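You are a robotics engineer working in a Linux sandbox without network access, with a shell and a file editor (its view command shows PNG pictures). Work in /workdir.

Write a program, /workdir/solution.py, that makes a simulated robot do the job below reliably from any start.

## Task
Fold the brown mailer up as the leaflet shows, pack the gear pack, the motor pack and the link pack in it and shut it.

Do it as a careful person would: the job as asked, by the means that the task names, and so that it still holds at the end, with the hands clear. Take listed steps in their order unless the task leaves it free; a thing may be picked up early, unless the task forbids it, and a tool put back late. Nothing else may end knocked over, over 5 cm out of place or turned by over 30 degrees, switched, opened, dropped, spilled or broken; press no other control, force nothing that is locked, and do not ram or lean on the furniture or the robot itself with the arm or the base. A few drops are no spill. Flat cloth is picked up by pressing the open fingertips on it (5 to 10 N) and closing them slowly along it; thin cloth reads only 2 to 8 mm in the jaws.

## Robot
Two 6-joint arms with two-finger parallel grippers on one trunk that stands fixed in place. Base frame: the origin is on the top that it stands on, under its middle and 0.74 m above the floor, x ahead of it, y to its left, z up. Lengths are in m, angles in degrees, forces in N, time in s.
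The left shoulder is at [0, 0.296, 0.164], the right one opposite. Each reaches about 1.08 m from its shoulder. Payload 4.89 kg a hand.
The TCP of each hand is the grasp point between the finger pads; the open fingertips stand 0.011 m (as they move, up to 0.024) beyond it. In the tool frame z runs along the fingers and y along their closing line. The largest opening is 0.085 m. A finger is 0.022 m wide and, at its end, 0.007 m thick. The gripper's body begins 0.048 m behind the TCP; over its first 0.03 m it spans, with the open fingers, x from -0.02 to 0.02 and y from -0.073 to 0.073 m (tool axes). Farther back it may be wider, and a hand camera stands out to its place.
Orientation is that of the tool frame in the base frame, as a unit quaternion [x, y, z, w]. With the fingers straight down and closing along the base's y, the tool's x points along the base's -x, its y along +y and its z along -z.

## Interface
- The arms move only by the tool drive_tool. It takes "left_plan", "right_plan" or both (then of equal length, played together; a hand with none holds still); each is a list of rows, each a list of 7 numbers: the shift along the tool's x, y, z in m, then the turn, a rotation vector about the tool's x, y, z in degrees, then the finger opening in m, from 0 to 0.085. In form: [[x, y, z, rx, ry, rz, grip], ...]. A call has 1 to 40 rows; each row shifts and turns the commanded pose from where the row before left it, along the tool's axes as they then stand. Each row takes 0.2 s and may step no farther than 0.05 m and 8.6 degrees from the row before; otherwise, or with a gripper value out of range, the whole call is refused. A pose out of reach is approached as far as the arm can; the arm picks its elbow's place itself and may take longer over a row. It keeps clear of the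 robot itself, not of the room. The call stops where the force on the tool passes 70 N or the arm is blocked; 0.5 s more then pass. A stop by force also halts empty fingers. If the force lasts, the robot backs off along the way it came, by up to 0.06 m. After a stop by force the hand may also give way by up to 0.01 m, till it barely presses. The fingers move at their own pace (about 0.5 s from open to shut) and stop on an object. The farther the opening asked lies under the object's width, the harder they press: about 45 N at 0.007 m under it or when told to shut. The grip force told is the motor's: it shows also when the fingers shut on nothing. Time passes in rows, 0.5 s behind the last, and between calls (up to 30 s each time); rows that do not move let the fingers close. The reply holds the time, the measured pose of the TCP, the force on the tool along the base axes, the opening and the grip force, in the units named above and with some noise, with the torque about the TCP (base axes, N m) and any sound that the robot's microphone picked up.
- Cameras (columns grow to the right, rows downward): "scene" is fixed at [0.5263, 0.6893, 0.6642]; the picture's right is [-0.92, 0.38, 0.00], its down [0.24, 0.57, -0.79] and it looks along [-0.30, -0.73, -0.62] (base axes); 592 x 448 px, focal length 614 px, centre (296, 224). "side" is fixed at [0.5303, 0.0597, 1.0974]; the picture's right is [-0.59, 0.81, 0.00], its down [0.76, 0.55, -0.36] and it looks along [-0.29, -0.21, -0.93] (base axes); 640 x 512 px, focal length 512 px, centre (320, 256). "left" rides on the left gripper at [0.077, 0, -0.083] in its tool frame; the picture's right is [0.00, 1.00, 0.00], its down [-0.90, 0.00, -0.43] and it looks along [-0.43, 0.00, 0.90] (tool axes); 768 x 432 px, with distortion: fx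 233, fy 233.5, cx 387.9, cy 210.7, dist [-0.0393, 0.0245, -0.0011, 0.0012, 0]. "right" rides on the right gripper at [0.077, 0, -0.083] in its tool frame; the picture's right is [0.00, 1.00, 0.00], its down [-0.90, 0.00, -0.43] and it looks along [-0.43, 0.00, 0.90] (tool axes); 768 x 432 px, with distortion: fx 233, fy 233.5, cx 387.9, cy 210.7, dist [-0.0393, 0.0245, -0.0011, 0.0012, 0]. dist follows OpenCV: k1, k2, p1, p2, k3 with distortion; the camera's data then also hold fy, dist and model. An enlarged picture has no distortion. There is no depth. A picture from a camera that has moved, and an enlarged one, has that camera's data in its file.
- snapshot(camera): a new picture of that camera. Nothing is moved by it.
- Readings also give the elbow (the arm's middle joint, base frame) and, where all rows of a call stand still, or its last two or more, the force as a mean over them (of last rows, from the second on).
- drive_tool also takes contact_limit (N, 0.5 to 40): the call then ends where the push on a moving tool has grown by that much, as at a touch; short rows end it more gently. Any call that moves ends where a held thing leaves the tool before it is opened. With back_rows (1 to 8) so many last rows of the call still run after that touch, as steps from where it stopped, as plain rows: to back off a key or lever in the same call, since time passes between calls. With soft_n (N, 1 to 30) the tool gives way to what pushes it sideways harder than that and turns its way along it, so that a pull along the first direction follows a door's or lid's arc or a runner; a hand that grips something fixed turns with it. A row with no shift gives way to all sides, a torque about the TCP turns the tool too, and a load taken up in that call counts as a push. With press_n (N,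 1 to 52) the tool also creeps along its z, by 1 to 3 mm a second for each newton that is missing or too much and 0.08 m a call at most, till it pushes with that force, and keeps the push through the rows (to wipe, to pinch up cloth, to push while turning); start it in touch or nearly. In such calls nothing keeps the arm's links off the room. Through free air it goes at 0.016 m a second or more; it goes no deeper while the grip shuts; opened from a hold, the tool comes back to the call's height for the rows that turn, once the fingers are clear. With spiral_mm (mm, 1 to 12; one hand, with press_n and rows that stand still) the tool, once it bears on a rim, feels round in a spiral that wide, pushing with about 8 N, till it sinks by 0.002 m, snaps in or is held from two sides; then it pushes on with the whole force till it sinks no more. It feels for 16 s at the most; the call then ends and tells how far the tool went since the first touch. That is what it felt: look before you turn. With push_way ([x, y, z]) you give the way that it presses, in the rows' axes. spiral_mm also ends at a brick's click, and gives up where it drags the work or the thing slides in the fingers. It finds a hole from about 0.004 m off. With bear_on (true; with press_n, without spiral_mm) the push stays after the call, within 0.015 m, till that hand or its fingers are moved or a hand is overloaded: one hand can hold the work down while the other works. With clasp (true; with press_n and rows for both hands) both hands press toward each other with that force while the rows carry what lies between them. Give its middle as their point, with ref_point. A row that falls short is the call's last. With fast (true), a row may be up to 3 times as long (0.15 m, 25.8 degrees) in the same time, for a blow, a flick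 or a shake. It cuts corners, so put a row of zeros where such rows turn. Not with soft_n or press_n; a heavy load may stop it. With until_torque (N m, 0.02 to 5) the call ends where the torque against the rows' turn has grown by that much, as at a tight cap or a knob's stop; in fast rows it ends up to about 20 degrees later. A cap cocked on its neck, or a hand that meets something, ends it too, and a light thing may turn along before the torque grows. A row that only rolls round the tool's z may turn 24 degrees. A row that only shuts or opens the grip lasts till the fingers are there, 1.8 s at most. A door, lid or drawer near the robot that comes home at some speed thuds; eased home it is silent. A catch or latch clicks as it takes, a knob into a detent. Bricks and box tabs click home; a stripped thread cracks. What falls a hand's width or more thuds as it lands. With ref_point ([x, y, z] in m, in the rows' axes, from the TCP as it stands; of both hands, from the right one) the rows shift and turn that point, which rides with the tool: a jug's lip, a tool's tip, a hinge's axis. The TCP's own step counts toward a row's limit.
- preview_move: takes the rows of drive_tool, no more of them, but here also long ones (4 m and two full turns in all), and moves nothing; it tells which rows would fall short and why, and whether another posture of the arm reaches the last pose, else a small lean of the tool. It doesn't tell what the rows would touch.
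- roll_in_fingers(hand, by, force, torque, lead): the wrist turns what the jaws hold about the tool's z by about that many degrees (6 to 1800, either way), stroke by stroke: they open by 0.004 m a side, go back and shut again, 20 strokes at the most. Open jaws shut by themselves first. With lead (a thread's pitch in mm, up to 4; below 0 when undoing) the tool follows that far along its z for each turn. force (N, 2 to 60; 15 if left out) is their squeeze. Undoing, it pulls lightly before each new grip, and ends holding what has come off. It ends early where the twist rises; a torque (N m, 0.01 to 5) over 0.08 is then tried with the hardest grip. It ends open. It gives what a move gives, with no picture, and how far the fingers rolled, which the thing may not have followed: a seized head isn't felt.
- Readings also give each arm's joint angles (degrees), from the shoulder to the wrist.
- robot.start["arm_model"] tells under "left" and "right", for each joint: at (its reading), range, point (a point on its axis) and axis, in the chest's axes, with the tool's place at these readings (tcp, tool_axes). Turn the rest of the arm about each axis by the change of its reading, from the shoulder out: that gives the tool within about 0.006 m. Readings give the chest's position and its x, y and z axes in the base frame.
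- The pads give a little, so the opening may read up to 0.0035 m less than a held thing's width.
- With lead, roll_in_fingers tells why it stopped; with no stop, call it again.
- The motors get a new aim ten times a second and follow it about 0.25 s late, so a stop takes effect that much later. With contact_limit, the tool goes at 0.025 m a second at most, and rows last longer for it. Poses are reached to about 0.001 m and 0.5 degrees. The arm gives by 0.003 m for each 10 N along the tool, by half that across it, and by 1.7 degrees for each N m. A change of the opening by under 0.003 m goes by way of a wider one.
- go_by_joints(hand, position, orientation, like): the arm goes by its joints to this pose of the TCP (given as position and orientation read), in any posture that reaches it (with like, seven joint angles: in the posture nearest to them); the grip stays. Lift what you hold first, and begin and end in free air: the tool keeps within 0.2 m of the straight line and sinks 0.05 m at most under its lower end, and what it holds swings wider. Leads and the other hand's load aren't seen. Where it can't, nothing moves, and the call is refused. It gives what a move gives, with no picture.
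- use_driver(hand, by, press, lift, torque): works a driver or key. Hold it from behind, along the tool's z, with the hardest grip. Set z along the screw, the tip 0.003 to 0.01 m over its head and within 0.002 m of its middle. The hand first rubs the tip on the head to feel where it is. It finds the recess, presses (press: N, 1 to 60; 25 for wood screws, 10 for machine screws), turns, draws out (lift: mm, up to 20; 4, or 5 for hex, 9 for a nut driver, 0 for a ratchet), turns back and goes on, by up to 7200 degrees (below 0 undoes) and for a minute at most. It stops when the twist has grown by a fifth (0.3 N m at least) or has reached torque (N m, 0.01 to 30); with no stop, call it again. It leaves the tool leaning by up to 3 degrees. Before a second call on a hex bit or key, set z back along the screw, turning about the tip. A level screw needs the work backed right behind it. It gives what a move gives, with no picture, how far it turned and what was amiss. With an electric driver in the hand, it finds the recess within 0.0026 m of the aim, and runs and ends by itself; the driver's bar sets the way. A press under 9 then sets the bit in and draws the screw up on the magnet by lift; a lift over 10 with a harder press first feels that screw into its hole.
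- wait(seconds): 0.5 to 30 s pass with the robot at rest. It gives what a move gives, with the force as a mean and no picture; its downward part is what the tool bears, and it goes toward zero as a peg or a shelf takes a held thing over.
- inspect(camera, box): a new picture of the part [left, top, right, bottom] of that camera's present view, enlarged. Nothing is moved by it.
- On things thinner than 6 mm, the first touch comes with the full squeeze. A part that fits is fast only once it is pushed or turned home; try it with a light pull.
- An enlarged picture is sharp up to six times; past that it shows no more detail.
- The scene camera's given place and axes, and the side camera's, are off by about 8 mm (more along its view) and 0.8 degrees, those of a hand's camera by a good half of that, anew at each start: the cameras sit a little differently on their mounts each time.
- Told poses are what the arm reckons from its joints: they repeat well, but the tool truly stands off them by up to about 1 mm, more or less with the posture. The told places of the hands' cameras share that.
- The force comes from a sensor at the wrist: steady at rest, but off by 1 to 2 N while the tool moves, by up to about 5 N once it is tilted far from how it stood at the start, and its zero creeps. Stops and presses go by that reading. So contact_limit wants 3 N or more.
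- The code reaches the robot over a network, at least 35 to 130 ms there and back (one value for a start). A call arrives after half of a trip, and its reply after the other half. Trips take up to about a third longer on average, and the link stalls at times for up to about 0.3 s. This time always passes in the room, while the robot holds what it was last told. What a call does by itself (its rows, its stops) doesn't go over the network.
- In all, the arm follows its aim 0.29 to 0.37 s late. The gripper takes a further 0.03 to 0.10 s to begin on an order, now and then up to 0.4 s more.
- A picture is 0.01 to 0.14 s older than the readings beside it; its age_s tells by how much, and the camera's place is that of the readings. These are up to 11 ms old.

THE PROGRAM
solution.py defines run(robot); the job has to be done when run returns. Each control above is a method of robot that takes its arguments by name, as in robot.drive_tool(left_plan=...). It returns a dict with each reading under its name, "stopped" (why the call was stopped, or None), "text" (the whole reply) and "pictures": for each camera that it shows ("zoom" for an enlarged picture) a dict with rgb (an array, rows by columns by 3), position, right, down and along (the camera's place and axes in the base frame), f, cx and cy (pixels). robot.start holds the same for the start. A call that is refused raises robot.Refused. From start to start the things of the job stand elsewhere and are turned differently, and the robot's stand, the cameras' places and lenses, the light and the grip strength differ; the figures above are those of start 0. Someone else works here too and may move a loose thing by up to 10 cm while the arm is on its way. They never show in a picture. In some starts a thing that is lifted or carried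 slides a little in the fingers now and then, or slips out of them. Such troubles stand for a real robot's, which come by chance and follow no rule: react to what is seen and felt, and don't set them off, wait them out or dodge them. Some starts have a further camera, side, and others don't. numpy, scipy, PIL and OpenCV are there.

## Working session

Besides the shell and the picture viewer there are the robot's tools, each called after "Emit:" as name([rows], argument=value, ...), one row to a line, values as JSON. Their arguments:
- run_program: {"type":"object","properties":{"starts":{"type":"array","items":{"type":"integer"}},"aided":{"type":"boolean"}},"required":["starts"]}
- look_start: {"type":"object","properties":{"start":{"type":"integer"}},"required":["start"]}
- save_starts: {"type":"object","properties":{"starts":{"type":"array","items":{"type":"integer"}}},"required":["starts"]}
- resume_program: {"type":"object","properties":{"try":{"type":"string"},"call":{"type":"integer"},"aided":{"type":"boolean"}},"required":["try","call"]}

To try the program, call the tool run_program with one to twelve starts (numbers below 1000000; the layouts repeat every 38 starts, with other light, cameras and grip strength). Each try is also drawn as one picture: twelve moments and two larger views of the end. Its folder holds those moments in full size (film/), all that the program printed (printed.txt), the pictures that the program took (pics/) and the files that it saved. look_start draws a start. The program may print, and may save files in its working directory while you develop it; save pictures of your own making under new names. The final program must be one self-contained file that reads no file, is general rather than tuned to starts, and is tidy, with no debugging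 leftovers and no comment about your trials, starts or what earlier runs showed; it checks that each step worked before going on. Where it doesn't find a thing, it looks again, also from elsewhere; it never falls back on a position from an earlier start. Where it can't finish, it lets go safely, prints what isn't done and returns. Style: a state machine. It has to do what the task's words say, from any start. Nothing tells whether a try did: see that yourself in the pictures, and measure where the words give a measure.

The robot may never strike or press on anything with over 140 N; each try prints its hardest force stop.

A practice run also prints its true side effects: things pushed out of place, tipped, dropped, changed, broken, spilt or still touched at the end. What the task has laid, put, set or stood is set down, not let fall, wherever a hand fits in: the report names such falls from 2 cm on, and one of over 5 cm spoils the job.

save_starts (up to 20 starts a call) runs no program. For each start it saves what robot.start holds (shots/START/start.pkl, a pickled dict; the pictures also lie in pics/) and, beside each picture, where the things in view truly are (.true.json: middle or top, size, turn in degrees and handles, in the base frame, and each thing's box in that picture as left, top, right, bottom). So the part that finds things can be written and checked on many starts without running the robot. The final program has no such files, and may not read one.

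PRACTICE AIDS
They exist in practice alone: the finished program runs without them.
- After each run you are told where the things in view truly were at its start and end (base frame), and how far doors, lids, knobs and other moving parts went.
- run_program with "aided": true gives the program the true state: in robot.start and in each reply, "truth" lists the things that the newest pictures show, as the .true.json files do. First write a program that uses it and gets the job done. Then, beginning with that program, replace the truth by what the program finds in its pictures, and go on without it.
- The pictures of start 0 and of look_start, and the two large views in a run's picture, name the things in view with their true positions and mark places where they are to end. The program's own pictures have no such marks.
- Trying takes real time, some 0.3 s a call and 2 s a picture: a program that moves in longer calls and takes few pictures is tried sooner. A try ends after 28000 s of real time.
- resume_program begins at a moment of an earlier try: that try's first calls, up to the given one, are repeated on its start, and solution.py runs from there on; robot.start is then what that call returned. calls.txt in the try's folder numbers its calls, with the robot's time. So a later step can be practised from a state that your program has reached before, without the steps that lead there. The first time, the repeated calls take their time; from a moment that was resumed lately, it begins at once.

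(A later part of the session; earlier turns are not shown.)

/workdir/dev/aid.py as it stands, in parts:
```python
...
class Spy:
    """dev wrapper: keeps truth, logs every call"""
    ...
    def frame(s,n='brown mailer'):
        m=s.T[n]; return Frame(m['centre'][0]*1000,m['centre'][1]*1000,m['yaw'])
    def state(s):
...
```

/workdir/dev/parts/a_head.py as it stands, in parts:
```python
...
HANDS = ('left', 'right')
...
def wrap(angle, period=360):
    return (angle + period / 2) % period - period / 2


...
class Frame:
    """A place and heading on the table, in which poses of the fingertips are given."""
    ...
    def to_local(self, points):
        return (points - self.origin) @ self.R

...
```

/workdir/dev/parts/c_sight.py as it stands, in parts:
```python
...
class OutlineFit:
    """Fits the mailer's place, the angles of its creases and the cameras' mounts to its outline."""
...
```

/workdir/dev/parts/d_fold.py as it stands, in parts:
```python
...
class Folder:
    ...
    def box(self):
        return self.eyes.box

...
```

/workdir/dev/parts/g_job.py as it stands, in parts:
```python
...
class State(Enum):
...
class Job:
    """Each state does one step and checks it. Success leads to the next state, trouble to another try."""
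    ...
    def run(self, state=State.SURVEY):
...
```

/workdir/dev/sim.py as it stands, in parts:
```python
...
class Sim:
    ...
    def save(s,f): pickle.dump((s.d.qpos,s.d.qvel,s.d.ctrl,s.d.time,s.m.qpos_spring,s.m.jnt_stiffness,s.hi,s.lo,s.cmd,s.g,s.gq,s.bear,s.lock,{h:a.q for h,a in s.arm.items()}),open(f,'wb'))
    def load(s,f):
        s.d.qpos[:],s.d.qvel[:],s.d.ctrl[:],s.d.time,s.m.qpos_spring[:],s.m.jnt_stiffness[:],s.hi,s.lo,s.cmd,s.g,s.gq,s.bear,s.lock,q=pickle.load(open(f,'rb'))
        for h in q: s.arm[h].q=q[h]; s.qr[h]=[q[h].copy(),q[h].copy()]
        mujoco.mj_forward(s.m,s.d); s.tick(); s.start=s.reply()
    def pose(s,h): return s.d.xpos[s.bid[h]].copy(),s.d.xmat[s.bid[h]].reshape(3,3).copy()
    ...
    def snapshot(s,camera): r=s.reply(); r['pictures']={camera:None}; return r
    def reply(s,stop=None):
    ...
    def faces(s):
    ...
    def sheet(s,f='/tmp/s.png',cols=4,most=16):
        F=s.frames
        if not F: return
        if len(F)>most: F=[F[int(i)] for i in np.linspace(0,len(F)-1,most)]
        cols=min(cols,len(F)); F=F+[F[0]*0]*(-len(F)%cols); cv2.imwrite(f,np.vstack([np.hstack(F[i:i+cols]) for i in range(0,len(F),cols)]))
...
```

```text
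                b=s.d.body(n+' inner wall'); B=s.d.body('base'); t=B.xmat.reshape(3,3).T@(b.xpos+b.xmat.reshape(3,3)@[.071*(1 if n=='right' else -1),0,0]-B.xpos)
                if abs(t[0])>.1005 and t[2]<.004: s.lock[n]=1; s.sound='click'
            if n in s.lock:
                for j in range(k,k+3): s.m.qpos_spring[s.qa[j]]=np.pi/2; s.m.jnt_stiffness[s.m.joint(s.names[j]).id]=3
    def watch(s):
        f=np.zeros(6)
        for i in range(s.d.ncon):
            c=s.d.contact[i]; a,b=s.m.geom(c.geom1).name,s.m.geom(c.geom2).name
            if s.m.geom_contype[c.geom1]>1 or s.m.geom_contype[c.geom2]>1:
                mujoco.mj_contactForce(s.m,s.d,i,f); k=(a+'|'+b) if s.m.geom_contype[c.geom1]>1 else (b+'|'+a); s.touch[k]=max(s.touch.get(k,0),round(float(f[0]),1))
        for h in s.H: s.peak[h]=max(s.peak[h],round(float(np.linalg.norm(s.F[h])),1))
        if s.film_dt and s.d.time>=s.next_film: s.next_film=s.d.time+s.film_dt; s.shot(f'{s.d.time:.1f}')
    def drive_tool(s,left_plan=None,right_plan=None,contact_limit=None,press_n=None,push_way=None,bear_on=False,fast=False):
        pl={h:np.array(p,float) for h,p in(('left',left_plan),('right',right_plan)) if p is not None}; n=len(next(iter(pl.values()))); s.sound=None; stop=None
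        for h,p in pl.items():
            k=3 if fast else 1
            if len(p)!=n or n>40 or np.linalg.norm(p[:,:3],axis=1).max()>.05*k or np.linalg.norm(p[:,3:6],axis=1).max()>8.6*k or p[:,6].min()<0 or p[:,6].max()>.085: raise Refused('rows')
        for h in s.H:
            if h in pl and not s.bear[h]: continue
            if h in pl: s.bear[h]=False
            if not s.bear[h] and np.linalg.norm(s.pose(h)[0]-s.cmd[h][0])>.002: s.cmd[h]=s.pose(h)
        F0={h:s.F[h].copy() for h in pl}
        for i in range(n):
            c0=dict(s.cmd); T=0.2; off={h:np.zeros(3) for h in pl}
            if contact_limit: T=max(T,max(np.linalg.norm(p[i,:3]) for p in pl.values())/.025)
            for h in pl:
                if not np.abs(pl[h][i,:6]).max()>1e-9: T=max(T,abs(pl[h][i,6]-s.g[h])/.17)
                s.g[h]=pl[h][i,6]
            N=int(round(T/.005)); dR={h:Rot.from_rotvec(np.outer(np.arange(1,N+1)/N,pl[h][i,3:6]),degrees=True).as_matrix() for h in pl}
            for j in range(N):
                for h in pl:
                    p,R=c0[h]
                    if press_n:
                        w=R@np.array(push_way if push_way is not None else [0,0,1.]); w/=np.linalg.norm(w); off[h]+=w*.005*np.clip(.001*(press_n+s.F[h]@w),-.02,.02)
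                    s.cmd[h]=(p+R@pl[h][i,:3]*(j+1)/N+off[h],R@dR[h][j])
                s.tick()
                if j%10==0: s.watch()
                if contact_limit and any(np.linalg.norm(s.F[h]-F0[h])>contact_limit and np.abs(pl[h][i,:6]).max()>0 for h in pl) and (i or j>12): stop=f'stopped in row {i+1}: the force on the tool changed by as much as was asked'
                if any(np.linalg.norm(s.F[h])>70 for h in pl) and j>12: stop=f'stopped in row {i+1}: force'
                if stop: break
            s.arms(pl); s.rows=getattr(s,'rows',0)+1
            if stop:
                for h in pl: s.cmd[h]=s.pose(h)
                break
        if bear_on:
            for h in pl: s.bear[h]=True
        for j in range(100):
            s.tick()
            if j%10==0: s.watch()
        return s.reply(stop)
    def wait(s,seconds):
        for j in range(int(min(seconds,1)/.005)): s.tick()
        return s.reply()
    def snapshot(s,camera): r=s.reply(); r['pictures']={camera:None}; return r
    def reply(s,stop=None):
        r={'arm_model':s.model,'chest position':[0,0,.1642],'stopped':stop,'t':round(s.d.time,1),'pictures':{},'text':'chest axes '+(getattr(s,'sound',None) or '')}
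        for h in s.H:
            p,R=s.pose(h); w=q2g(s.d.joint(h+'a1').qpos[0])
            r.update({h+'_joint angles':np.insert(s.arm[h].q,2,0),h+'_position':p,h+'_orientation':Rot.from_matrix(R).as_quat(),h+'_ft_force':s.F[h].copy(),h+'_ft_torque':s.M[h].copy(),h+'_width':w,h+'_grip_force':45. if w-s.g[h]>.002 or s.g[h]==0 el
        T=[]
        for n,b in(('brown mailer','base'),('gear pack',)*2,('motor pack',)*2,('link pack',)*2):
            B=s.d.body(b); R=B.xmat.reshape(3,3); T.append({'name':n,'centre':[round(float(x),4) for x in B.xpos],'size':s.th[n]['size'],'yaw':round(float(np.degrees(np.arctan2(R[1,0],R[0,0]))),1),'tilt':round(float(np.degrees(np.arccos(min(1,R[2,2])
        for n,a in zip(s.names,s.qa): T.append({'name':'brown mailer '+n,'now':round(float(np.degrees(s.d.qpos[a])),1),'pivot':list(s.d.body(n).xpos)})
        r['truth']=T; return r
    def faces(s):
        if not hasattr(s,'hull'):
            s.hull=[]
            for g in range(s.m.ngeom):
                t=s.m.geom_type[g]; z=s.m.geom_size[g]
                if t==6: v=np.array([[a,b,c] for a in(-1,1) for b in(-1,1) for c in(-1,1)])*z
                elif t==7: k=s.m.geom_dataid[g]; v=s.m.mesh_vert[s.m.mesh_vertadr[k]:][:s.m.mesh_vertnum[k]].astype(float)
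                else: v=np.array([[z[0]*np.cos(a),z[0]*np.sin(a),c*z[1]] for a in np.arange(10)*np.pi/5 for c in(-1,1)])
                H=ConvexHull(v); s.hull.append((v,H.simplices,H.equations[:,:3]))
        for g,(v,f,n) in enumerate(s.hull):
            if g: R=s.d.geom_xmat[g].reshape(3,3); yield g,v@R.T+s.d.geom_xpos[g],f,n@R.T
    def render(s,az,el,W=400,Hh=320,scale=800,at=(0,.03,.07)):
        B=s.d.body('base'); R=B.xmat.reshape(3,3); yaw=np.arctan2(R[1,0],R[0,0]); Rb=Rot.from_euler('z',yaw).as_matrix()
        a,e=np.radians([az,el]); c=Rb@[np.sin(a)*np.cos(e),-np.cos(a)*np.cos(e),np.sin(e)]; r=Rb@[np.cos(a),np.sin(a),0]; u=np.cross(c,r); o=B.xpos*[1,1,0]+Rb@at
        img=np.full((Hh,W,3),225,np.uint8); zb=np.full((Hh,W),-9.); ids=np.zeros((Hh,W),int); light=c*.5+np.array([0,0,.7])+r*.4; light/=np.linalg.norm(light)
        for g,v,f,n in s.faces():
            q=np.column_stack([(v-o)@r*scale+W/2,Hh/2-(v-o)@u*scale,(v-o)@c]); col=s.m.geom_rgba[g,2::-1]*255*(np.array([1.5,1.1,.9]) if s.m.geom_contype[g]==2 else 1)
            for t,nn in zip(f,n):
                if nn@c<=1e-3: continue
                p=q[t]; x0,y0=np.maximum(np.floor(p[:,:2].min(0)).astype(int),0); x1,y1=np.minimum(np.ceil(p[:,:2].max(0)).astype(int)+1,[W,Hh])
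                if x1<=x0 or y1<=y0: continue
                try: Mi=np.linalg.inv(np.vstack([p[:,0],p[:,1],[1,1,1]]))
                except Exception: continue
                w=Mi[:,0,None,None]*np.arange(x0,x1)+Mi[:,1,None,None]*np.arange(y0,y1)[:,None]+Mi[:,2,None,None]; z=np.tensordot(p[:,2],w,1); k=(w.min(0)>=-1e-6)&(z>zb[y0:y1,x0:x1])
                zb[y0:y1,x0:x1][k]=z[k]; img[y0:y1,x0:x1][k]=np.clip(col*(.75+.5*(nn@light)),0,255); ids[y0:y1,x0:x1][k]=g
        img[:-1,:-1][(ids[1:,:-1]!=ids[:-1,:-1])|(ids[:-1,1:]!=ids[:-1,:-1])]=20
        return img
    def shot(s,tag='',view=None):
        im=s.render(*(view or s.view)); cv2.putText(im,tag,(3,14),0,.5,(0,0,200),1); s.frames.append(im)
    def sheet(s,f='/tmp/s.png',cols=4,most=16):
        F=s.frames
        if not F: return
        if len(F)>most: F=[F[int(i)] for i in np.linspace(0,len(F)-1,most)]
        cols=min(cols,len(F)); F=F+[F[0]*0]*(-len(F)%cols); cv2.imwrite(f,np.vstack([np.hstack(F[i:i+cols]) for i in range(0,len(F),cols)]))
    def preset(s,**A):
        for n,a in A.items():
            for k,m in enumerate(s.names):
                if m.replace(' ','_').endswith(n): s.hi[k]=np.radians(max(a,0))/.56; s.lo[k]=np.radians(min(a,0))/.56; s.d.qpos[s.qa[k]]=s.m.qpos_spring[s.qa[k]]=np.radians(a)
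        s.start=s.wait(1)
    def nopacks(s):
        for i,n in enumerate(('gear pack','motor pack','link pack')): s.d.joint(n).qpos[:2]=[-.3,.2*i]
```

```bash
cd /workdir && python3 - <<'E'
p='dev/sim.py'; s=open(p).read()
s=s.replace("""    def snapshot(s,camera): r=s.reply(); r['pictures']={camera:None}; return r
""","""    def snapshot(s,camera):
        p,R=s.pose(camera); o=p+R@(.077,0,-.083); A=np.array([(0,1,0),(-.9026,0,-.4305),(-.4305,0,.9026)])@R.T
        im=np.zeros((864,1536,3),np.uint8); im[:]=(150,143,133)
        u,v=np.meshgrid((np.arange(1536)+.5-768)/466,(np.arange(864)+.5-432)/466); D=[u*A[0,k]+v*A[1,k]+A[2,k] for k in range(3)]; t=-o[2]/np.minimum(D[2],-1e-6)
        im[(o[0]+t*D[0]<s.m.geom_pos[0][0]+.5)&(abs(o[1]+t*D[1])<.7)]=160
        items=[]
        for g,V,f,n in s.faces():
            nm=s.m.geom(g).name; c=(V-o)@A.T
            if c[:,2].min()<.012: continue
            col={'gear':(45,75,130),'moto':(160,68,58),'link':(185,90,105)}.get(nm[:4],(25,25,25) if s.m.geom_contype[g]>1 else (136,109,80))
            items.append((9 if nm=='base' else np.linalg.norm(c.mean(0))+(.3 if nm in('front wall','back wall') else 0),c,col))
        for _,c,col in sorted(items,key=lambda i:-i[0]): cv2.fillConvexPoly(im,cv2.convexHull(np.rint(8*(c[:,:2]/c[:,2:]*466+(767.5,431.5))).astype(np.int32)),col,shift=3)
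        r=s.reply(); r['pictures']={camera:dict(rgb=cv2.resize(im,(768,432),interpolation=cv2.INTER_AREA),position=o+R@(.003,-.004,.002),right=A[0],down=A[1],along=A[2],f=233,cx=384,cy=216)}; return r
""")
open(p,'w').write(s)
E
cat >> dev/aid.py <<'E'
import pickle,base64,zlib
def tname(k):
    if k in('lid','tuck'): return {'lid':'lid','tuck':'tuck flap'}[k]
    if k[0]=='wall': return ('back' if k[1]>0 else 'front')+' wall'
    return ('right ' if k[1]>0 else 'left ')+{'outer':'outer wall','ridge':'wall top','inner':'inner wall','wing':'lid wing','ear':('back' if k[-1]>0 else 'front')+' ear'}[k[0]]
def fr(f): return f and (float(f.origin[0]),float(f.origin[1]),float(f.yaw))
def eyes_state(e): return dict(cams={n:([float(x) for x in c.white],[float(x) for x in c.mount]) for n,c in e.cameras.items()},box=fr(e.box),edge=float(e.edge),angles={k:float(v) for k,v in e.angles.items()},packs={k:fr(v) for k,v in e.packs.items()})
def set_eyes(e,d):
    for n,(w,m) in d['cams'].items(): e.cameras[n].white=np.array(w); e.cameras[n].mount=np.array(m)
    e.box=d['box'] and Frame(*d['box']); e.edge=d['edge']; e.angles=dict(d['angles']); e.packs={k:v and Frame(*v) for k,v in d['packs'].items()}
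class Halt(BaseException): pass
def dev_run(robot,memo=None,until=None,on_state=None,spy=None,save=True,prep=None):
    spy=spy or Spy(robot); job=Job(spy); e=job.eyes; LOG={'states':[],'looks':[],'watch':[]}
    def dump():
        if save: pickle.dump(LOG,open('log.pkl','wb'))
    look,watch=e.look,e.watch
    def look2(*names):
        v=look(*names)
        for n in names: LOG['looks'].append((n,tuple(job.rig.pose(n)) if n in HANDS else None,{k:{a:b for a,b in t.items() if a in('centre','yaw','tilt','now')} for k,t in spy.T.items()},eyes_state(e)))
        return v
    def watch2(*cr,**k):
        LOG['watch'].append((len(LOG['looks']),eyes_state(e),cr,k))
        try: watch(*cr,**k)
        finally:
            out=f'   SEE ({e.box.origin[0]:.0f},{e.box.origin[1]:.0f},{e.box.yaw:.1f}) q={getattr(OutlineFit,"last",0):.2f}'
            if 'brown mailer' in spy.T: B=spy.frame(); d=B.to_local(e.box.origin); out+=f' err({d[0]:.1f},{d[1]:.1f},{wrap(e.box.yaw-B.yaw):.1f})'
            for n,a in e.angles.items():
                if n!='floor':
                    t=spy.T.get(tname(n),{}).get('now')
                    if (abs(a-t)>3 if t is not None else abs(a-LOG['watch'][-1][1]['angles'][n])>4) or n in [c[0] for c in cr]: out+=' '+''.join(w[0] for w in tname(n).split()).upper()+f'={a:.0f}'+(f'/{t:.0f}' if t is not None else '')
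            print(out)
    e.look,e.watch=look2,watch2
    if not hasattr(OutlineFit,'last'):
        init=OutlineFit.__init__; OutlineFit.last=0
        def init2(s,*a,**k): init(s,*a,**k); OutlineFit.last=s.share
        OutlineFit.__init__=init2
    for st,(step,nxt) in list(job.states.items()):
        def step2(st=st,step=step):
            m=dict(state=st.name,call=spy.n+(memo['call'] if memo else 0),eyes=eyes_state(e),grips={h:float(job.rig.aim[h].grip) for h in HANDS}); LOG['states'].append(m); dump()
            print('==',st.name,m['call'])
            if on_state: on_state(m)
            if st.name==until: raise Halt
            return step()
        job.states[st]=step2,nxt
    if prep: prep(job,spy)
    try:
        if memo:
            set_eyes(e,memo['eyes'])
            for h in HANDS: job.rig.aim[h]=job.rig.aim[h]._replace(grip=memo['grips'][h])
            e.views=e.look(*HANDS); job.run(State[memo['state']])
        else: job.run()
    except Halt: pass
    finally: dump()
    spy.shown={}; print('END',spy.state())
    return job
E
cat > dev/lj.py <<'E'
"""local job: lj.py start [from-state|-] [until-state] ; states cached in /tmp/js"""
import sys,os,pickle; sys.path.insert(0,'/workdir/dev')
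from loc import *
start=int(sys.argv[1]); a=sys.argv[2] if len(sys.argv)>2 else '-'; b=sys.argv[3] if len(sys.argv)>3 else None
os.makedirs('/tmp/js',exist_ok=True)
s=Sim(start,edge=float(os.environ.get('EDGE',.364 if start==33 else .9 if start==16 else .464))); memo=None
if a!='-': s.load(f'/tmp/js/{start}_{a}.sim'); memo=pickle.load(open(f'/tmp/js/{start}_{a}.memo','rb'))
spy=Spy(s); spy.after=s.report
seen={a}
def on_state(m):
    if m['state'] not in seen: seen.add(m['state']); s.save(f"/tmp/js/{start}_{m['state']}.sim"); pickle.dump(m,open(f"/tmp/js/{start}_{m['state']}.memo",'wb'))
if os.environ.get('FILM'): s.film_dt=float(os.environ['FILM']); s.view=eval(os.environ.get('VIEW','(35,30)'))
try: dev_run(s,memo,b,on_state,spy,save=False)
finally: s.sheet()
E
(time python3 dev/lj.py 6 > /tmp/l6.txt 2>&1) 2>&1 | grep real; grep -c . /tmp/l6.txt; grep -E "==|SEE|Trouble|WARN|Error|END|File|done" /tmp/l6.txt | cut -c1-220
```

```text
real	0m16.158s
112
== SURVEY 0
== FRONT_WALL 9
   SEE (340,-75,85.0) q=0.97 err(0.2,-0.2,0.0)
   SEE (339,-75,85.4) q=0.91 err(0.0,-0.3,0.0) FW=95/94 RFE=-47/-48 LFE=-49/-48
== BACK_WALL 43
        pk 67.0 70.2 right pada|front wall 42.3, right padb|front wall 39.4, right body|left folla 34.6, right body|left linka 49.2, right body|left linkb 56.3, right body|left padb 31.4   WARN {'Lfing-Rw2': -39, 'Lw3-Rw
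Trouble with raising the back wall: stopped in row 19: force
        pk 11.3 20.4 right pada|front wall 23.8, right padb|front wall 22.1, right body|left linkb 2.7, right body|left padb 8.7   WARN {'Lcam-Rw3': -40}
        pk 71.5 64.5 right body|left linkb 15.0, right body|left padb 36.2, right body|left palm 19.9   WARN {'Lcam-Rw2': -40, 'Lcam-Rw3': -40}
        pk 22.7 13.3 right body|left padb 7.1   WARN {'Lcam-Rw3': -40}
        pk 4.4 5.0 right body|left padb 4.1   WARN {'Lcam-Rw3': -40}
        pk 39.6 37.2 right body|left padb 40.1, left body|right body 2.8   WARN {'Lcam-Rw3': -51}
   SEE (339,-75,85.4) q=0.91 err(44.2,119.9,-99.1) FW=95/88 RFE=-47/-53
Trouble with raising the back wall: stopped in row 1: force
        pk 1.3 1.3 right body|left padb 1.2   WARN {'Lcam-Rw3': -59}
        pk 75.4 70.0 right body|left padb 21.0, left body|right body 18.8, right body|left palm 6.5   WARN {'Lcam-Rw3': -56}
        pk 26.6 16.0 left body|right body 5.6, right body|left padb 11.7   WARN {'Lcam-Rw3': -56}
        pk 13.2 4.9 right body|left padb 4.8   WARN {'Lcam-Rw3': -57}
        pk 1.2 0    WARN {'Lcam-Rw3': -55}
        pk 31.5 34.7 left body|right body 18.5, right body|left padb 2.8   WARN {'Lcam-Rw3': -59}
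   SEE (339,-75,85.4) q=0.91 err(44.2,119.9,-99.1) FW=95/88 RFE=-47/-53
Trouble with raising the back wall: stopped in row 1: force
        pk 0.6 0.6 right body|left padb 0.6   WARN {'Lw3-Rw1': -61}
        pk 70.0 70.1 right body|left padb 16.2, left body|right body 21.3, right body|left palm 8.8   WARN {'Lw3-Rw1': -61}
        pk 26.1 15.0 right body|left padb 9.0, left body|right body 5.7   WARN {'Lw3-Rw1': -60}
        pk 12.5 4.4 right body|left padb 4.3   WARN {'Lcam-Rw3': -60}
        pk 1.2 0    WARN {'Lcam-Rw3': -59}
        pk 18.8 30.0 right body|left padb 0.8   WARN {'Lw3-Rw1': -65}
   SEE (339,-75,85.4) q=0.91 err(44.2,119.9,-99.1) FW=95/88 RFE=-47/-53
Trouble with raising the back wall: stopped in row 1: force
        pk 1.0 1.0 right body|left padb 0.8   WARN {'Lw3-Rw1': -67}
        pk 76.1 71.8 right body|left padb 24.1, left body|right body 24.8, right body|left palm 0.5   WARN {'Lw3-Rw1': -67}
        pk 26.6 14.9 left body|right body 19.9, right body|left padb 12.5, right body|left palm 0.4   WARN {'Lw3-Rw1': -66}
        pk 5.7 6.5 left body|right body 4.7, right body|left padb 5.9   WARN {'Lw3-Rw1': -66}
Not done: raising the back wall, folding the right ears in, folding the left ears in, raising the left side wall, raising the right side wall, rolling the right inner wall over, rolling the left inner wall over, packing 
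END brown(373,48,2,-176,0) gear (234,-441,8,-88,0) motor(138,247,8,-72,0) link (400,400,8,0,0) FW=88 LFE=-48 LOW=-3 LIW=-1 RFE=-53
```

```bash
cd /workdir && ls dev dev/parts && wc -l dev/parts/* && cat dev/parts/a_head.py dev/parts/b_rig.py
```

```text
dev:
aid.py
build
e.py
e2.py
e3.py
e_full.py
lib0.py
lj.py
loc.py
p
parts
parts_v1
sim.py
vis.py

dev/parts:
a_head.py
b_rig.py
c_model.py
c_sight.py
d_fold.py
e_lid.py
f_packs.py
g_job.py
z_run.py
  137 dev/parts/a_head.py
  241 dev/parts/b_rig.py
   71 dev/parts/c_model.py
  310 dev/parts/c_sight.py
  298 dev/parts/d_fold.py
  108 dev/parts/e_lid.py
  155 dev/parts/f_packs.py
  214 dev/parts/g_job.py
    2 dev/parts/z_run.py
 1536 total
"""Fold a roll-end mailer, put three packs in it and shut it.

The job is a state machine (class Job). One hand holds the card down while the other
bends each crease so far past square that it springs back to where it belongs.

Lengths are in mm and angles in degrees, except in the calls to the robot. The mailer's
frame has its origin under the middle of its floor, x along the hinge of the lid, y toward
the lid and z up. A `side` is the sign of x in that frame and an `end` the sign of y.
"""
import re
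from collections import defaultdict, namedtuple
from contextlib import suppress
from enum import Enum
from functools import partial
from itertools import chain, product

import cv2
import numpy as np
from scipy.ndimage import map_coordinates
from scipy.spatial.transform import Rotation

HANDS = ('left', 'right')
FLANK = {'left': 1, 'right': -1}
SIGNS = (1, -1)
X, Y, Z = np.eye(3)

Pose = namedtuple('Pose', 'p R grip')


class Trouble(Exception):
    """A step did not go as it should."""


# ---------------------------------------------------------------- geometry

def sin(angle):
    return np.sin(np.radians(angle))


def cos(angle):
    return np.cos(np.radians(angle))


def bearing(x, y):
    return np.degrees(np.arctan2(y, x))


def wrap(angle, period=360):
    return (angle + period / 2) % period - period / 2


def vec(*parts):
    return np.array(parts, float)


def unit(v):
    return np.asarray(v, float) / np.linalg.norm(v)


def rot(axis, angle):
    return Rotation.from_rotvec(unit(axis) * angle, degrees=True).as_matrix()


def turn_between(R0, R1):
    """The rotation vector from R0 to R1, in the axes of R0."""
    return Rotation.from_matrix(R0.T @ R1).as_rotvec(degrees=True)


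def blend(a, b, share):
    part = Rotation.from_rotvec(turn_between(a.R, b.R) * share, degrees=True).as_matrix()
    return Pose(a.p + (b.p - a.p) * share, a.R @ part, a.grip + (b.grip - a.grip) * share)


def shifted(pose, by):
    return pose._replace(p=pose.p + by)


def other(hand):
    return HANDS[hand == 'left']


def finger_reach(grip):
    """How far the fingertips stand beyond the TCP at this opening."""
    return np.interp(grip, (0, 15, 30, 50, 70, 85), (23.9, 24.2, 23.4, 20.6, 16.0, 10.7))


def regrip(pose, grip):
    """The pose with another opening and the fingertips as far out as before."""
    return Pose(pose.p + pose.R[:, 2] * (finger_reach(pose.grip) - finger_reach(grip)), pose.R, grip)


class Frame:
    """A place and heading on the table, in which poses of the fingertips are given."""

    def __init__(self, x, y, yaw):
        self.origin, self.yaw, self.R = vec(x, y, 0), yaw, rot(Z, yaw)

    def to_base(self, points):
        return np.asarray(points, float) @ self.R.T + self.origin

    def to_local(self, points):
        return (points - self.origin) @ self.R

    def pose(self, tip, camera, grip=0, lean=(0, 0), edge=None, jaw=None):
        """The pose that puts the fingertips at `tip`.

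        The wrist leans from upright toward `lean` by that vector's length, and the hand's
        camera stands out toward `camera`. The point meant is the middle between the tips,
        or their rim toward `edge`, or the inside of the one finger that lies toward `jaw`.
        """
        tilt = np.hypot(*lean)
        along = -(rot((-lean[1], lean[0], 0), tilt) @ Z if tilt else Z)
        across = unit(np.cross(along, camera))
        R = self.R @ np.column_stack([np.cross(across, along), across, along])
        return Pose(self.to_base(tip) - R @ self._on_tip(R, grip, edge, jaw), R, grip)

    def tip(self, pose, edge=None, jaw=None):
        """Where the fingertips of a pose are, in this frame."""
        return self.to_local(pose.p + pose.R @ self._on_tip(pose.R, pose.grip, edge, jaw))

    def swung(self, pose, pivot, angle, axis=X):
        """The pose turned about a line in this frame."""
        R, pivot = rot(self.R @ axis, angle), self.to_base(pivot)
        return Pose(pivot + R @ (pose.p - pivot), R @ pose.R, pose.grip)

    def _on_tip(self, R, grip, edge, jaw):
        point = Z * finger_reach(grip)
        if edge is not None:
            point += np.clip(4 * R.T @ self.R @ unit(edge), -1, 1) * (11, 7, 0)
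        if jaw is not None:
            point[1] = np.sign(R[:, 1] @ self.R @ jaw) * grip / 2
        return point


ROOM = Frame(0, 0, 0)


# ---------------------------------------------------------------- arms

def segment_gap(a, b):
    """The clearance between two capsules, each given as (end, end, radius)."""
    u, v, w = a[1] - a[0], b[1] - b[0], a[0] - b[0]
    uu, uv, vv, uw, vw = u @ u, u @ v, v @ v, u @ w, v @ w
    s = min(max((uv * vw - vv * uw) / (uu * vv - uv * uv + 1e-6), 0), 1)
    t = min(max((uv * s + vw) / vv, 0), 1)
    s = min(max((uv * t - uw) / uu, 0), 1)
    return np.linalg.norm(w + s * u - t * v) - a[2] - b[2]


class Arm:
    """The kinematics of one arm, from the model that the robot gives."""

    JOINTS = [0, 1, 3, 4, 5, 6]
    WRIST = 240
    ROOM = 27
    MAST = ((vec(0, 0, 0), vec(0, 0, 800), 25), (vec(-50, 0, 85), vec(50, 0, 85), 30),
            (vec(0, 0, 0), vec(0, 0, 20), 50))

    def __init__(self, model, chest):
        self.at = np.array(model['at'])[self.JOINTS]
        self.limits = np.array(model['range'])[self.JOINTS]
        self.points = (np.array(model['point'])[self.JOINTS] + chest) * 1000
        self.axes = np.array([unit(model['axis'][j]) for j in self.JOINTS])
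        self.tcp = (np.array(model['tcp']) + chest) * 1000
        self.tool = Rotation.from_matrix(np.array(model['tool_axes']).T).as_matrix()

    def forward(self, joints):
        """The tool's place and axes, and a point on and the axis of each joint."""
        R, t, points, axes = np.eye(3), np.zeros(3), [], []
        turns = Rotation.from_rotvec(self.axes * (joints - self.at)[:, None], degrees=True)
        for point, axis, turn in zip(self.points, self.axes, turns.as_matrix()):
            points.append(R @ point + t)
            axes.append(R @ axis)
            t, R = t + R @ (point - turn @ point), R @ turn
        return R @ self.tcp + t, R @ self.tool, np.array(points), np.array(axes)

    def inverse(self, pose, joints=None):
        """The joints for a pose, with the elbow up and the wrist over the hand; or None."""
        wrist = pose.p - self.WRIST * pose.R[:, 2]
        if joints is None:
            away = wrist - self.points[0]
            heading = wrap(self.at[0] - bearing(*away[:2]) + bearing(*(self.tcp - self.points[0])[:2]))
            joints = vec(heading, 0, 120, 120, 90, heading)
            twist = self.forward(joints)[1].T @ pose.R
            roll = bearing(twist[0, 0] + twist[1, 1], twist[1, 0] - twist[0, 1])
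            joints[5] += roll * np.sign(self.axes[5] @ self.tool[:, 2])
        for _ in range(30):
            p, R, points, axes = self.forward(joints)
            p = p - self.WRIST * R[:, 2]
            miss = np.r_[(wrist - p) / 1000, Rotation.from_matrix(pose.R @ R.T).as_rotvec()]
            if np.abs(miss).max() < 3e-4:
                return np.r_[joints[:5], wrap(joints[5])]
            J = np.vstack([np.cross(axes, p - points).T / 1000, axes.T])
            step = np.degrees(J.T @ np.linalg.solve(J @ J.T + 1e-5 * np.eye(6), miss))
            joints = joints + step * min(1, 20 / np.abs(step).max())
        return None

    def links(self, joints):
        """Capsules round the foot, shoulder, upper arm, elbow, forearm, wrist and hand."""
        p, R, at, _ = self.forward(joints)
        out, along = unit(at[1] - at[0]), R[:, 2]
        elbow = at[2] + out * ((at[1] - at[2]) @ out)
        wrist = at[5] + along * ((at[4] - at[5]) @ along)
        return [(at[0] * (1, 1, 0), at[0], 70), (at[0], at[1] + 15 * out, 60), (at[1], elbow, 50),
                (elbow + 15 * out, at[2], 60), (at[2], at[3], 42),
                (at[3] - 25 * unit(at[4] - at[3]), at[4], 42),
                (at[4] - 25 * unit(wrist - at[4]), wrist, 42),
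                (wrist - 25 * along, p - 110 * along, 42),
                (p + R @ (80, 0, -96), p + R @ (40, 0, -120), 20),
                (p + R @ (0, -40, -60), p + R @ (0, 40, -60), 20)]

    def room(self, joints):
        """How far a posture is from trouble: the least clearance, in mm or degrees."""
        if joints is None:
            return -100.0
        links = self.links(joints)
        gaps = [segment_gap(a, b) for a, b in product(links[4:], self.MAST)]
        gaps += [segment_gap(a, b) for a, b in product(links[5:], links[:3])]
        gaps += [segment_gap(a, links[4]) for a in links[7:]]
        gaps += [min(a[2], b[2]) - radius for a, b, radius in links[4:7]]
        return min(*gaps, 20 + 2 * np.min(np.c_[joints - self.limits[:, 0], self.limits[:, 1] - joints]))

    def crossing(self, a, b, joints):
        """Poses between two others: on a straight line, or round the arm's foot where that is in the way."""
        first, last = self.inverse(a, joints), self.inverse(b)
        if first is None or last is None:
            raise Trouble('a pose is out of reach')
        count = int(max(np.linalg.norm(b.p - a.p) / 70, np.abs(last - first).max() / 15,
                        np.linalg.norm(turn_between(a.R, b.R)) / 15)) + 1
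        straight, swung, roomy = [], [], True
        for share in np.arange(1, count) / count:
            joints = first + (last - first) * share
            p, R, _, _ = self.forward(joints)
            straight.append(Pose(a.p + (b.p - a.p) * share, R, 0))
            swung.append(Pose(vec(*p[:2], max(p[2], straight[-1].p[2])), R, 0))
            roomy = roomy and self.room(self.inverse(straight[-1], joints)) > min(self.ROOM, self.room(joints) - 2)
        return straight if roomy else swung


class Rig:
    """Both arms: turns lists of poses into rows and keeps the newest readings."""

    ROW_TIME = 0.2

    def __init__(self, robot):
        self.robot, self.reading = robot, robot.start
        chest = np.array(robot.start['chest position'])
        self.arms = {hand: Arm(robot.start['arm_model'][hand], chest) for hand in HANDS}
        self.aim = {hand: self.pose(hand) for hand in HANDS}
        self.loaded = set()
        self.clicks = 0

    def pose(self, hand):
        return Pose(np.array(self.reading[hand + '_position']) * 1000,
                    Rotation.from_quat(self.reading[hand + '_orientation']).as_matrix(),
                    float(np.clip(self.reading[hand + '_width'] * 1000, 0, 85)))

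    def force(self, hand):
        return np.array(self.reading[hand + '_ft_force'])

    def joints(self, hand):
        return np.array(self.reading[hand + '_joint angles'])[Arm.JOINTS]

    def move(self, hand, *poses, **options):
        """Take one hand through the poses; see `drive`."""
        return self.drive({hand: poses}, **options)

    def drive(self, ways, speed=100, turn=40, flow=False, rest=0, **options):
        """Take the hands through their poses; True where a contact limit ended the move.

        With `flow` the poses are samples of one curve, else each is a corner.
        """
        steps = {hand: self._steps(self.aim[hand], poses, speed, turn, flow, options.get('fast'))
                 for hand, poses in ways.items()}
        count = max(map(len, steps.values())) + rest
        steps = {hand: way + way[-1:] * (count - len(way)) for hand, way in steps.items()}
        done = restarts = 0
        while done < count:
            stop = self._send({hand: way[done:done + 40] for hand, way in steps.items()}, options)
            if not stop:
                done += 40
            elif 'as much as was asked' in stop:
                return True
            elif 'left the tool' in stop and not self.loaded & set(ways) and restarts < 4:
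                row = re.search(r'row (\d+)', stop)
                ahead = done + (int(row.group(1)) - 1 if row else 0)
                joins = {hand: self._steps(self.aim[hand], [way[ahead]], speed, turn, False, False)
                         for hand, way in steps.items()}
                longest = max(map(len, joins.values()))
                steps = {hand: way + way[-1:] * (longest - len(way)) + steps[hand][ahead + 1:]
                         for hand, way in joins.items()}
                done, count, restarts = 0, count - ahead - 1 + longest, restarts + 1
            else:
                raise Trouble(stop)
        for hand in filter(self._astray, ways):
            goal = self.aim[hand]
            self.take_stock(hand)
            if self._send({hand: self._steps(self.aim[hand], [goal], 60, 30, False, False)[:40]}, {}) \
                    or self._astray(hand):
                self.take_stock(hand)
                raise Trouble(f'the {hand} hand fell short of its aim')
        return False

    def _astray(self, hand):
        """Whether a hand is farther from its aim than the load on it explains."""
        pose, aim, load = self.pose(hand), self.aim[hand], np.linalg.norm(self.force(hand))
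        return (np.linalg.norm(pose.p - aim.p) > 2.8 + 0.6 * load
                or np.linalg.norm(turn_between(pose.R, aim.R)) > 1.5 + 0.15 * load)

    def take_stock(self, hand):
        """Reckon the next move from where the hand is, not from where it was sent."""
        self.aim[hand] = self.pose(hand)._replace(grip=self.aim[hand].grip)

    def travel(self, goals, over):
        """Go through free air: up to the height `over`, across, and down to the goals."""
        ways = {}
        for hand, goal in goals.items():
            a, b = (shifted(pose, max(over - pose.p[2], 0) * Z) for pose in (self.aim[hand], goal))
            way = self.arms[hand].crossing(a, b, self.joints(hand))
            ways[hand] = [a, *[pose._replace(grip=goal.grip) for pose in way], b, goal]
        if self.loaded & set(goals):
            self.drive(ways, speed=180)
        else:
            self.drive(ways, speed=360, turn=110, fast=True)

    def press(self, hand, force, way=-Z):
        """Push with this force and keep pushing while the other hand works."""
        self.move(hand, self.aim[hand], rest=4, press_n=force, bear_on=True,
                  push_way=[float(part) for part in self.aim[hand].R.T @ way])

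    def _steps(self, start, poses, speed, turn, flow, pause):
        """One pose for each row of a move."""
        corners = [start, *poses]
        rows = [max(np.linalg.norm(b.p - a.p) / speed, np.linalg.norm(turn_between(a.R, b.R)) / turn,
                    abs(b.grip - a.grip) / 500, 1e-6) / self.ROW_TIME for a, b in zip(corners, corners[1:])]
        steps = []
        if flow:
            marks = np.r_[0, np.cumsum(rows)]
            for mark in np.linspace(0, marks[-1], int(np.ceil(marks[-1])) + 1)[1:]:
                k = min(np.searchsorted(marks, mark) - 1, len(rows) - 1)
                steps.append(blend(corners[k], corners[k + 1], (mark - marks[k]) / rows[k]))
        else:
            heading = np.zeros(3)
            for a, b, length in zip(corners, corners[1:], rows):
                if length < 1e-3:
                    continue
                count, way = int(np.ceil(length)), b.p - a.p
                if pause and heading @ way < 0.8 * np.linalg.norm(heading) * np.linalg.norm(way):
                    steps.append(a)
                steps += [blend(a, b, k / count) for k in range(1, count + 1)]
                heading = way
        grip, final = start.grip, poses[-1].grip
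        for k, step in enumerate(steps):
            # The gripper opens wider on its way whenever it is told a change of under 3 mm.
            wanted = final if abs(step.grip - final) < 3.2 else step.grip
            grip = wanted if abs(wanted - grip) >= 3.2 else grip
            steps[k] = step._replace(grip=grip)
        return steps or [start]

    def _send(self, steps, options):
        plans, aims = {}, dict(self.aim)
        for hand, way in steps.items():
            plans[hand + '_plan'] = [
                [float(x) for x in (*a.R.T @ (b.p - a.p) / 1000, *turn_between(a.R, b.R), b.grip / 1000)]
                for a, b in zip([self.aim[hand], *way], way)]
            aims[hand] = way[-1]
        try:
            self.reading = self.robot.drive_tool(**plans, **options)
        except self.robot.Refused as refusal:
            raise Trouble(f'a move was refused: {refusal}') from refusal
        self.aim = aims
        self.clicks += 'click' in self.reading['text']
        if self.reading['stopped'] or 'press_n' in options:
            for hand in steps:
                self.take_stock(hand)
        return self.reading['stopped']
```

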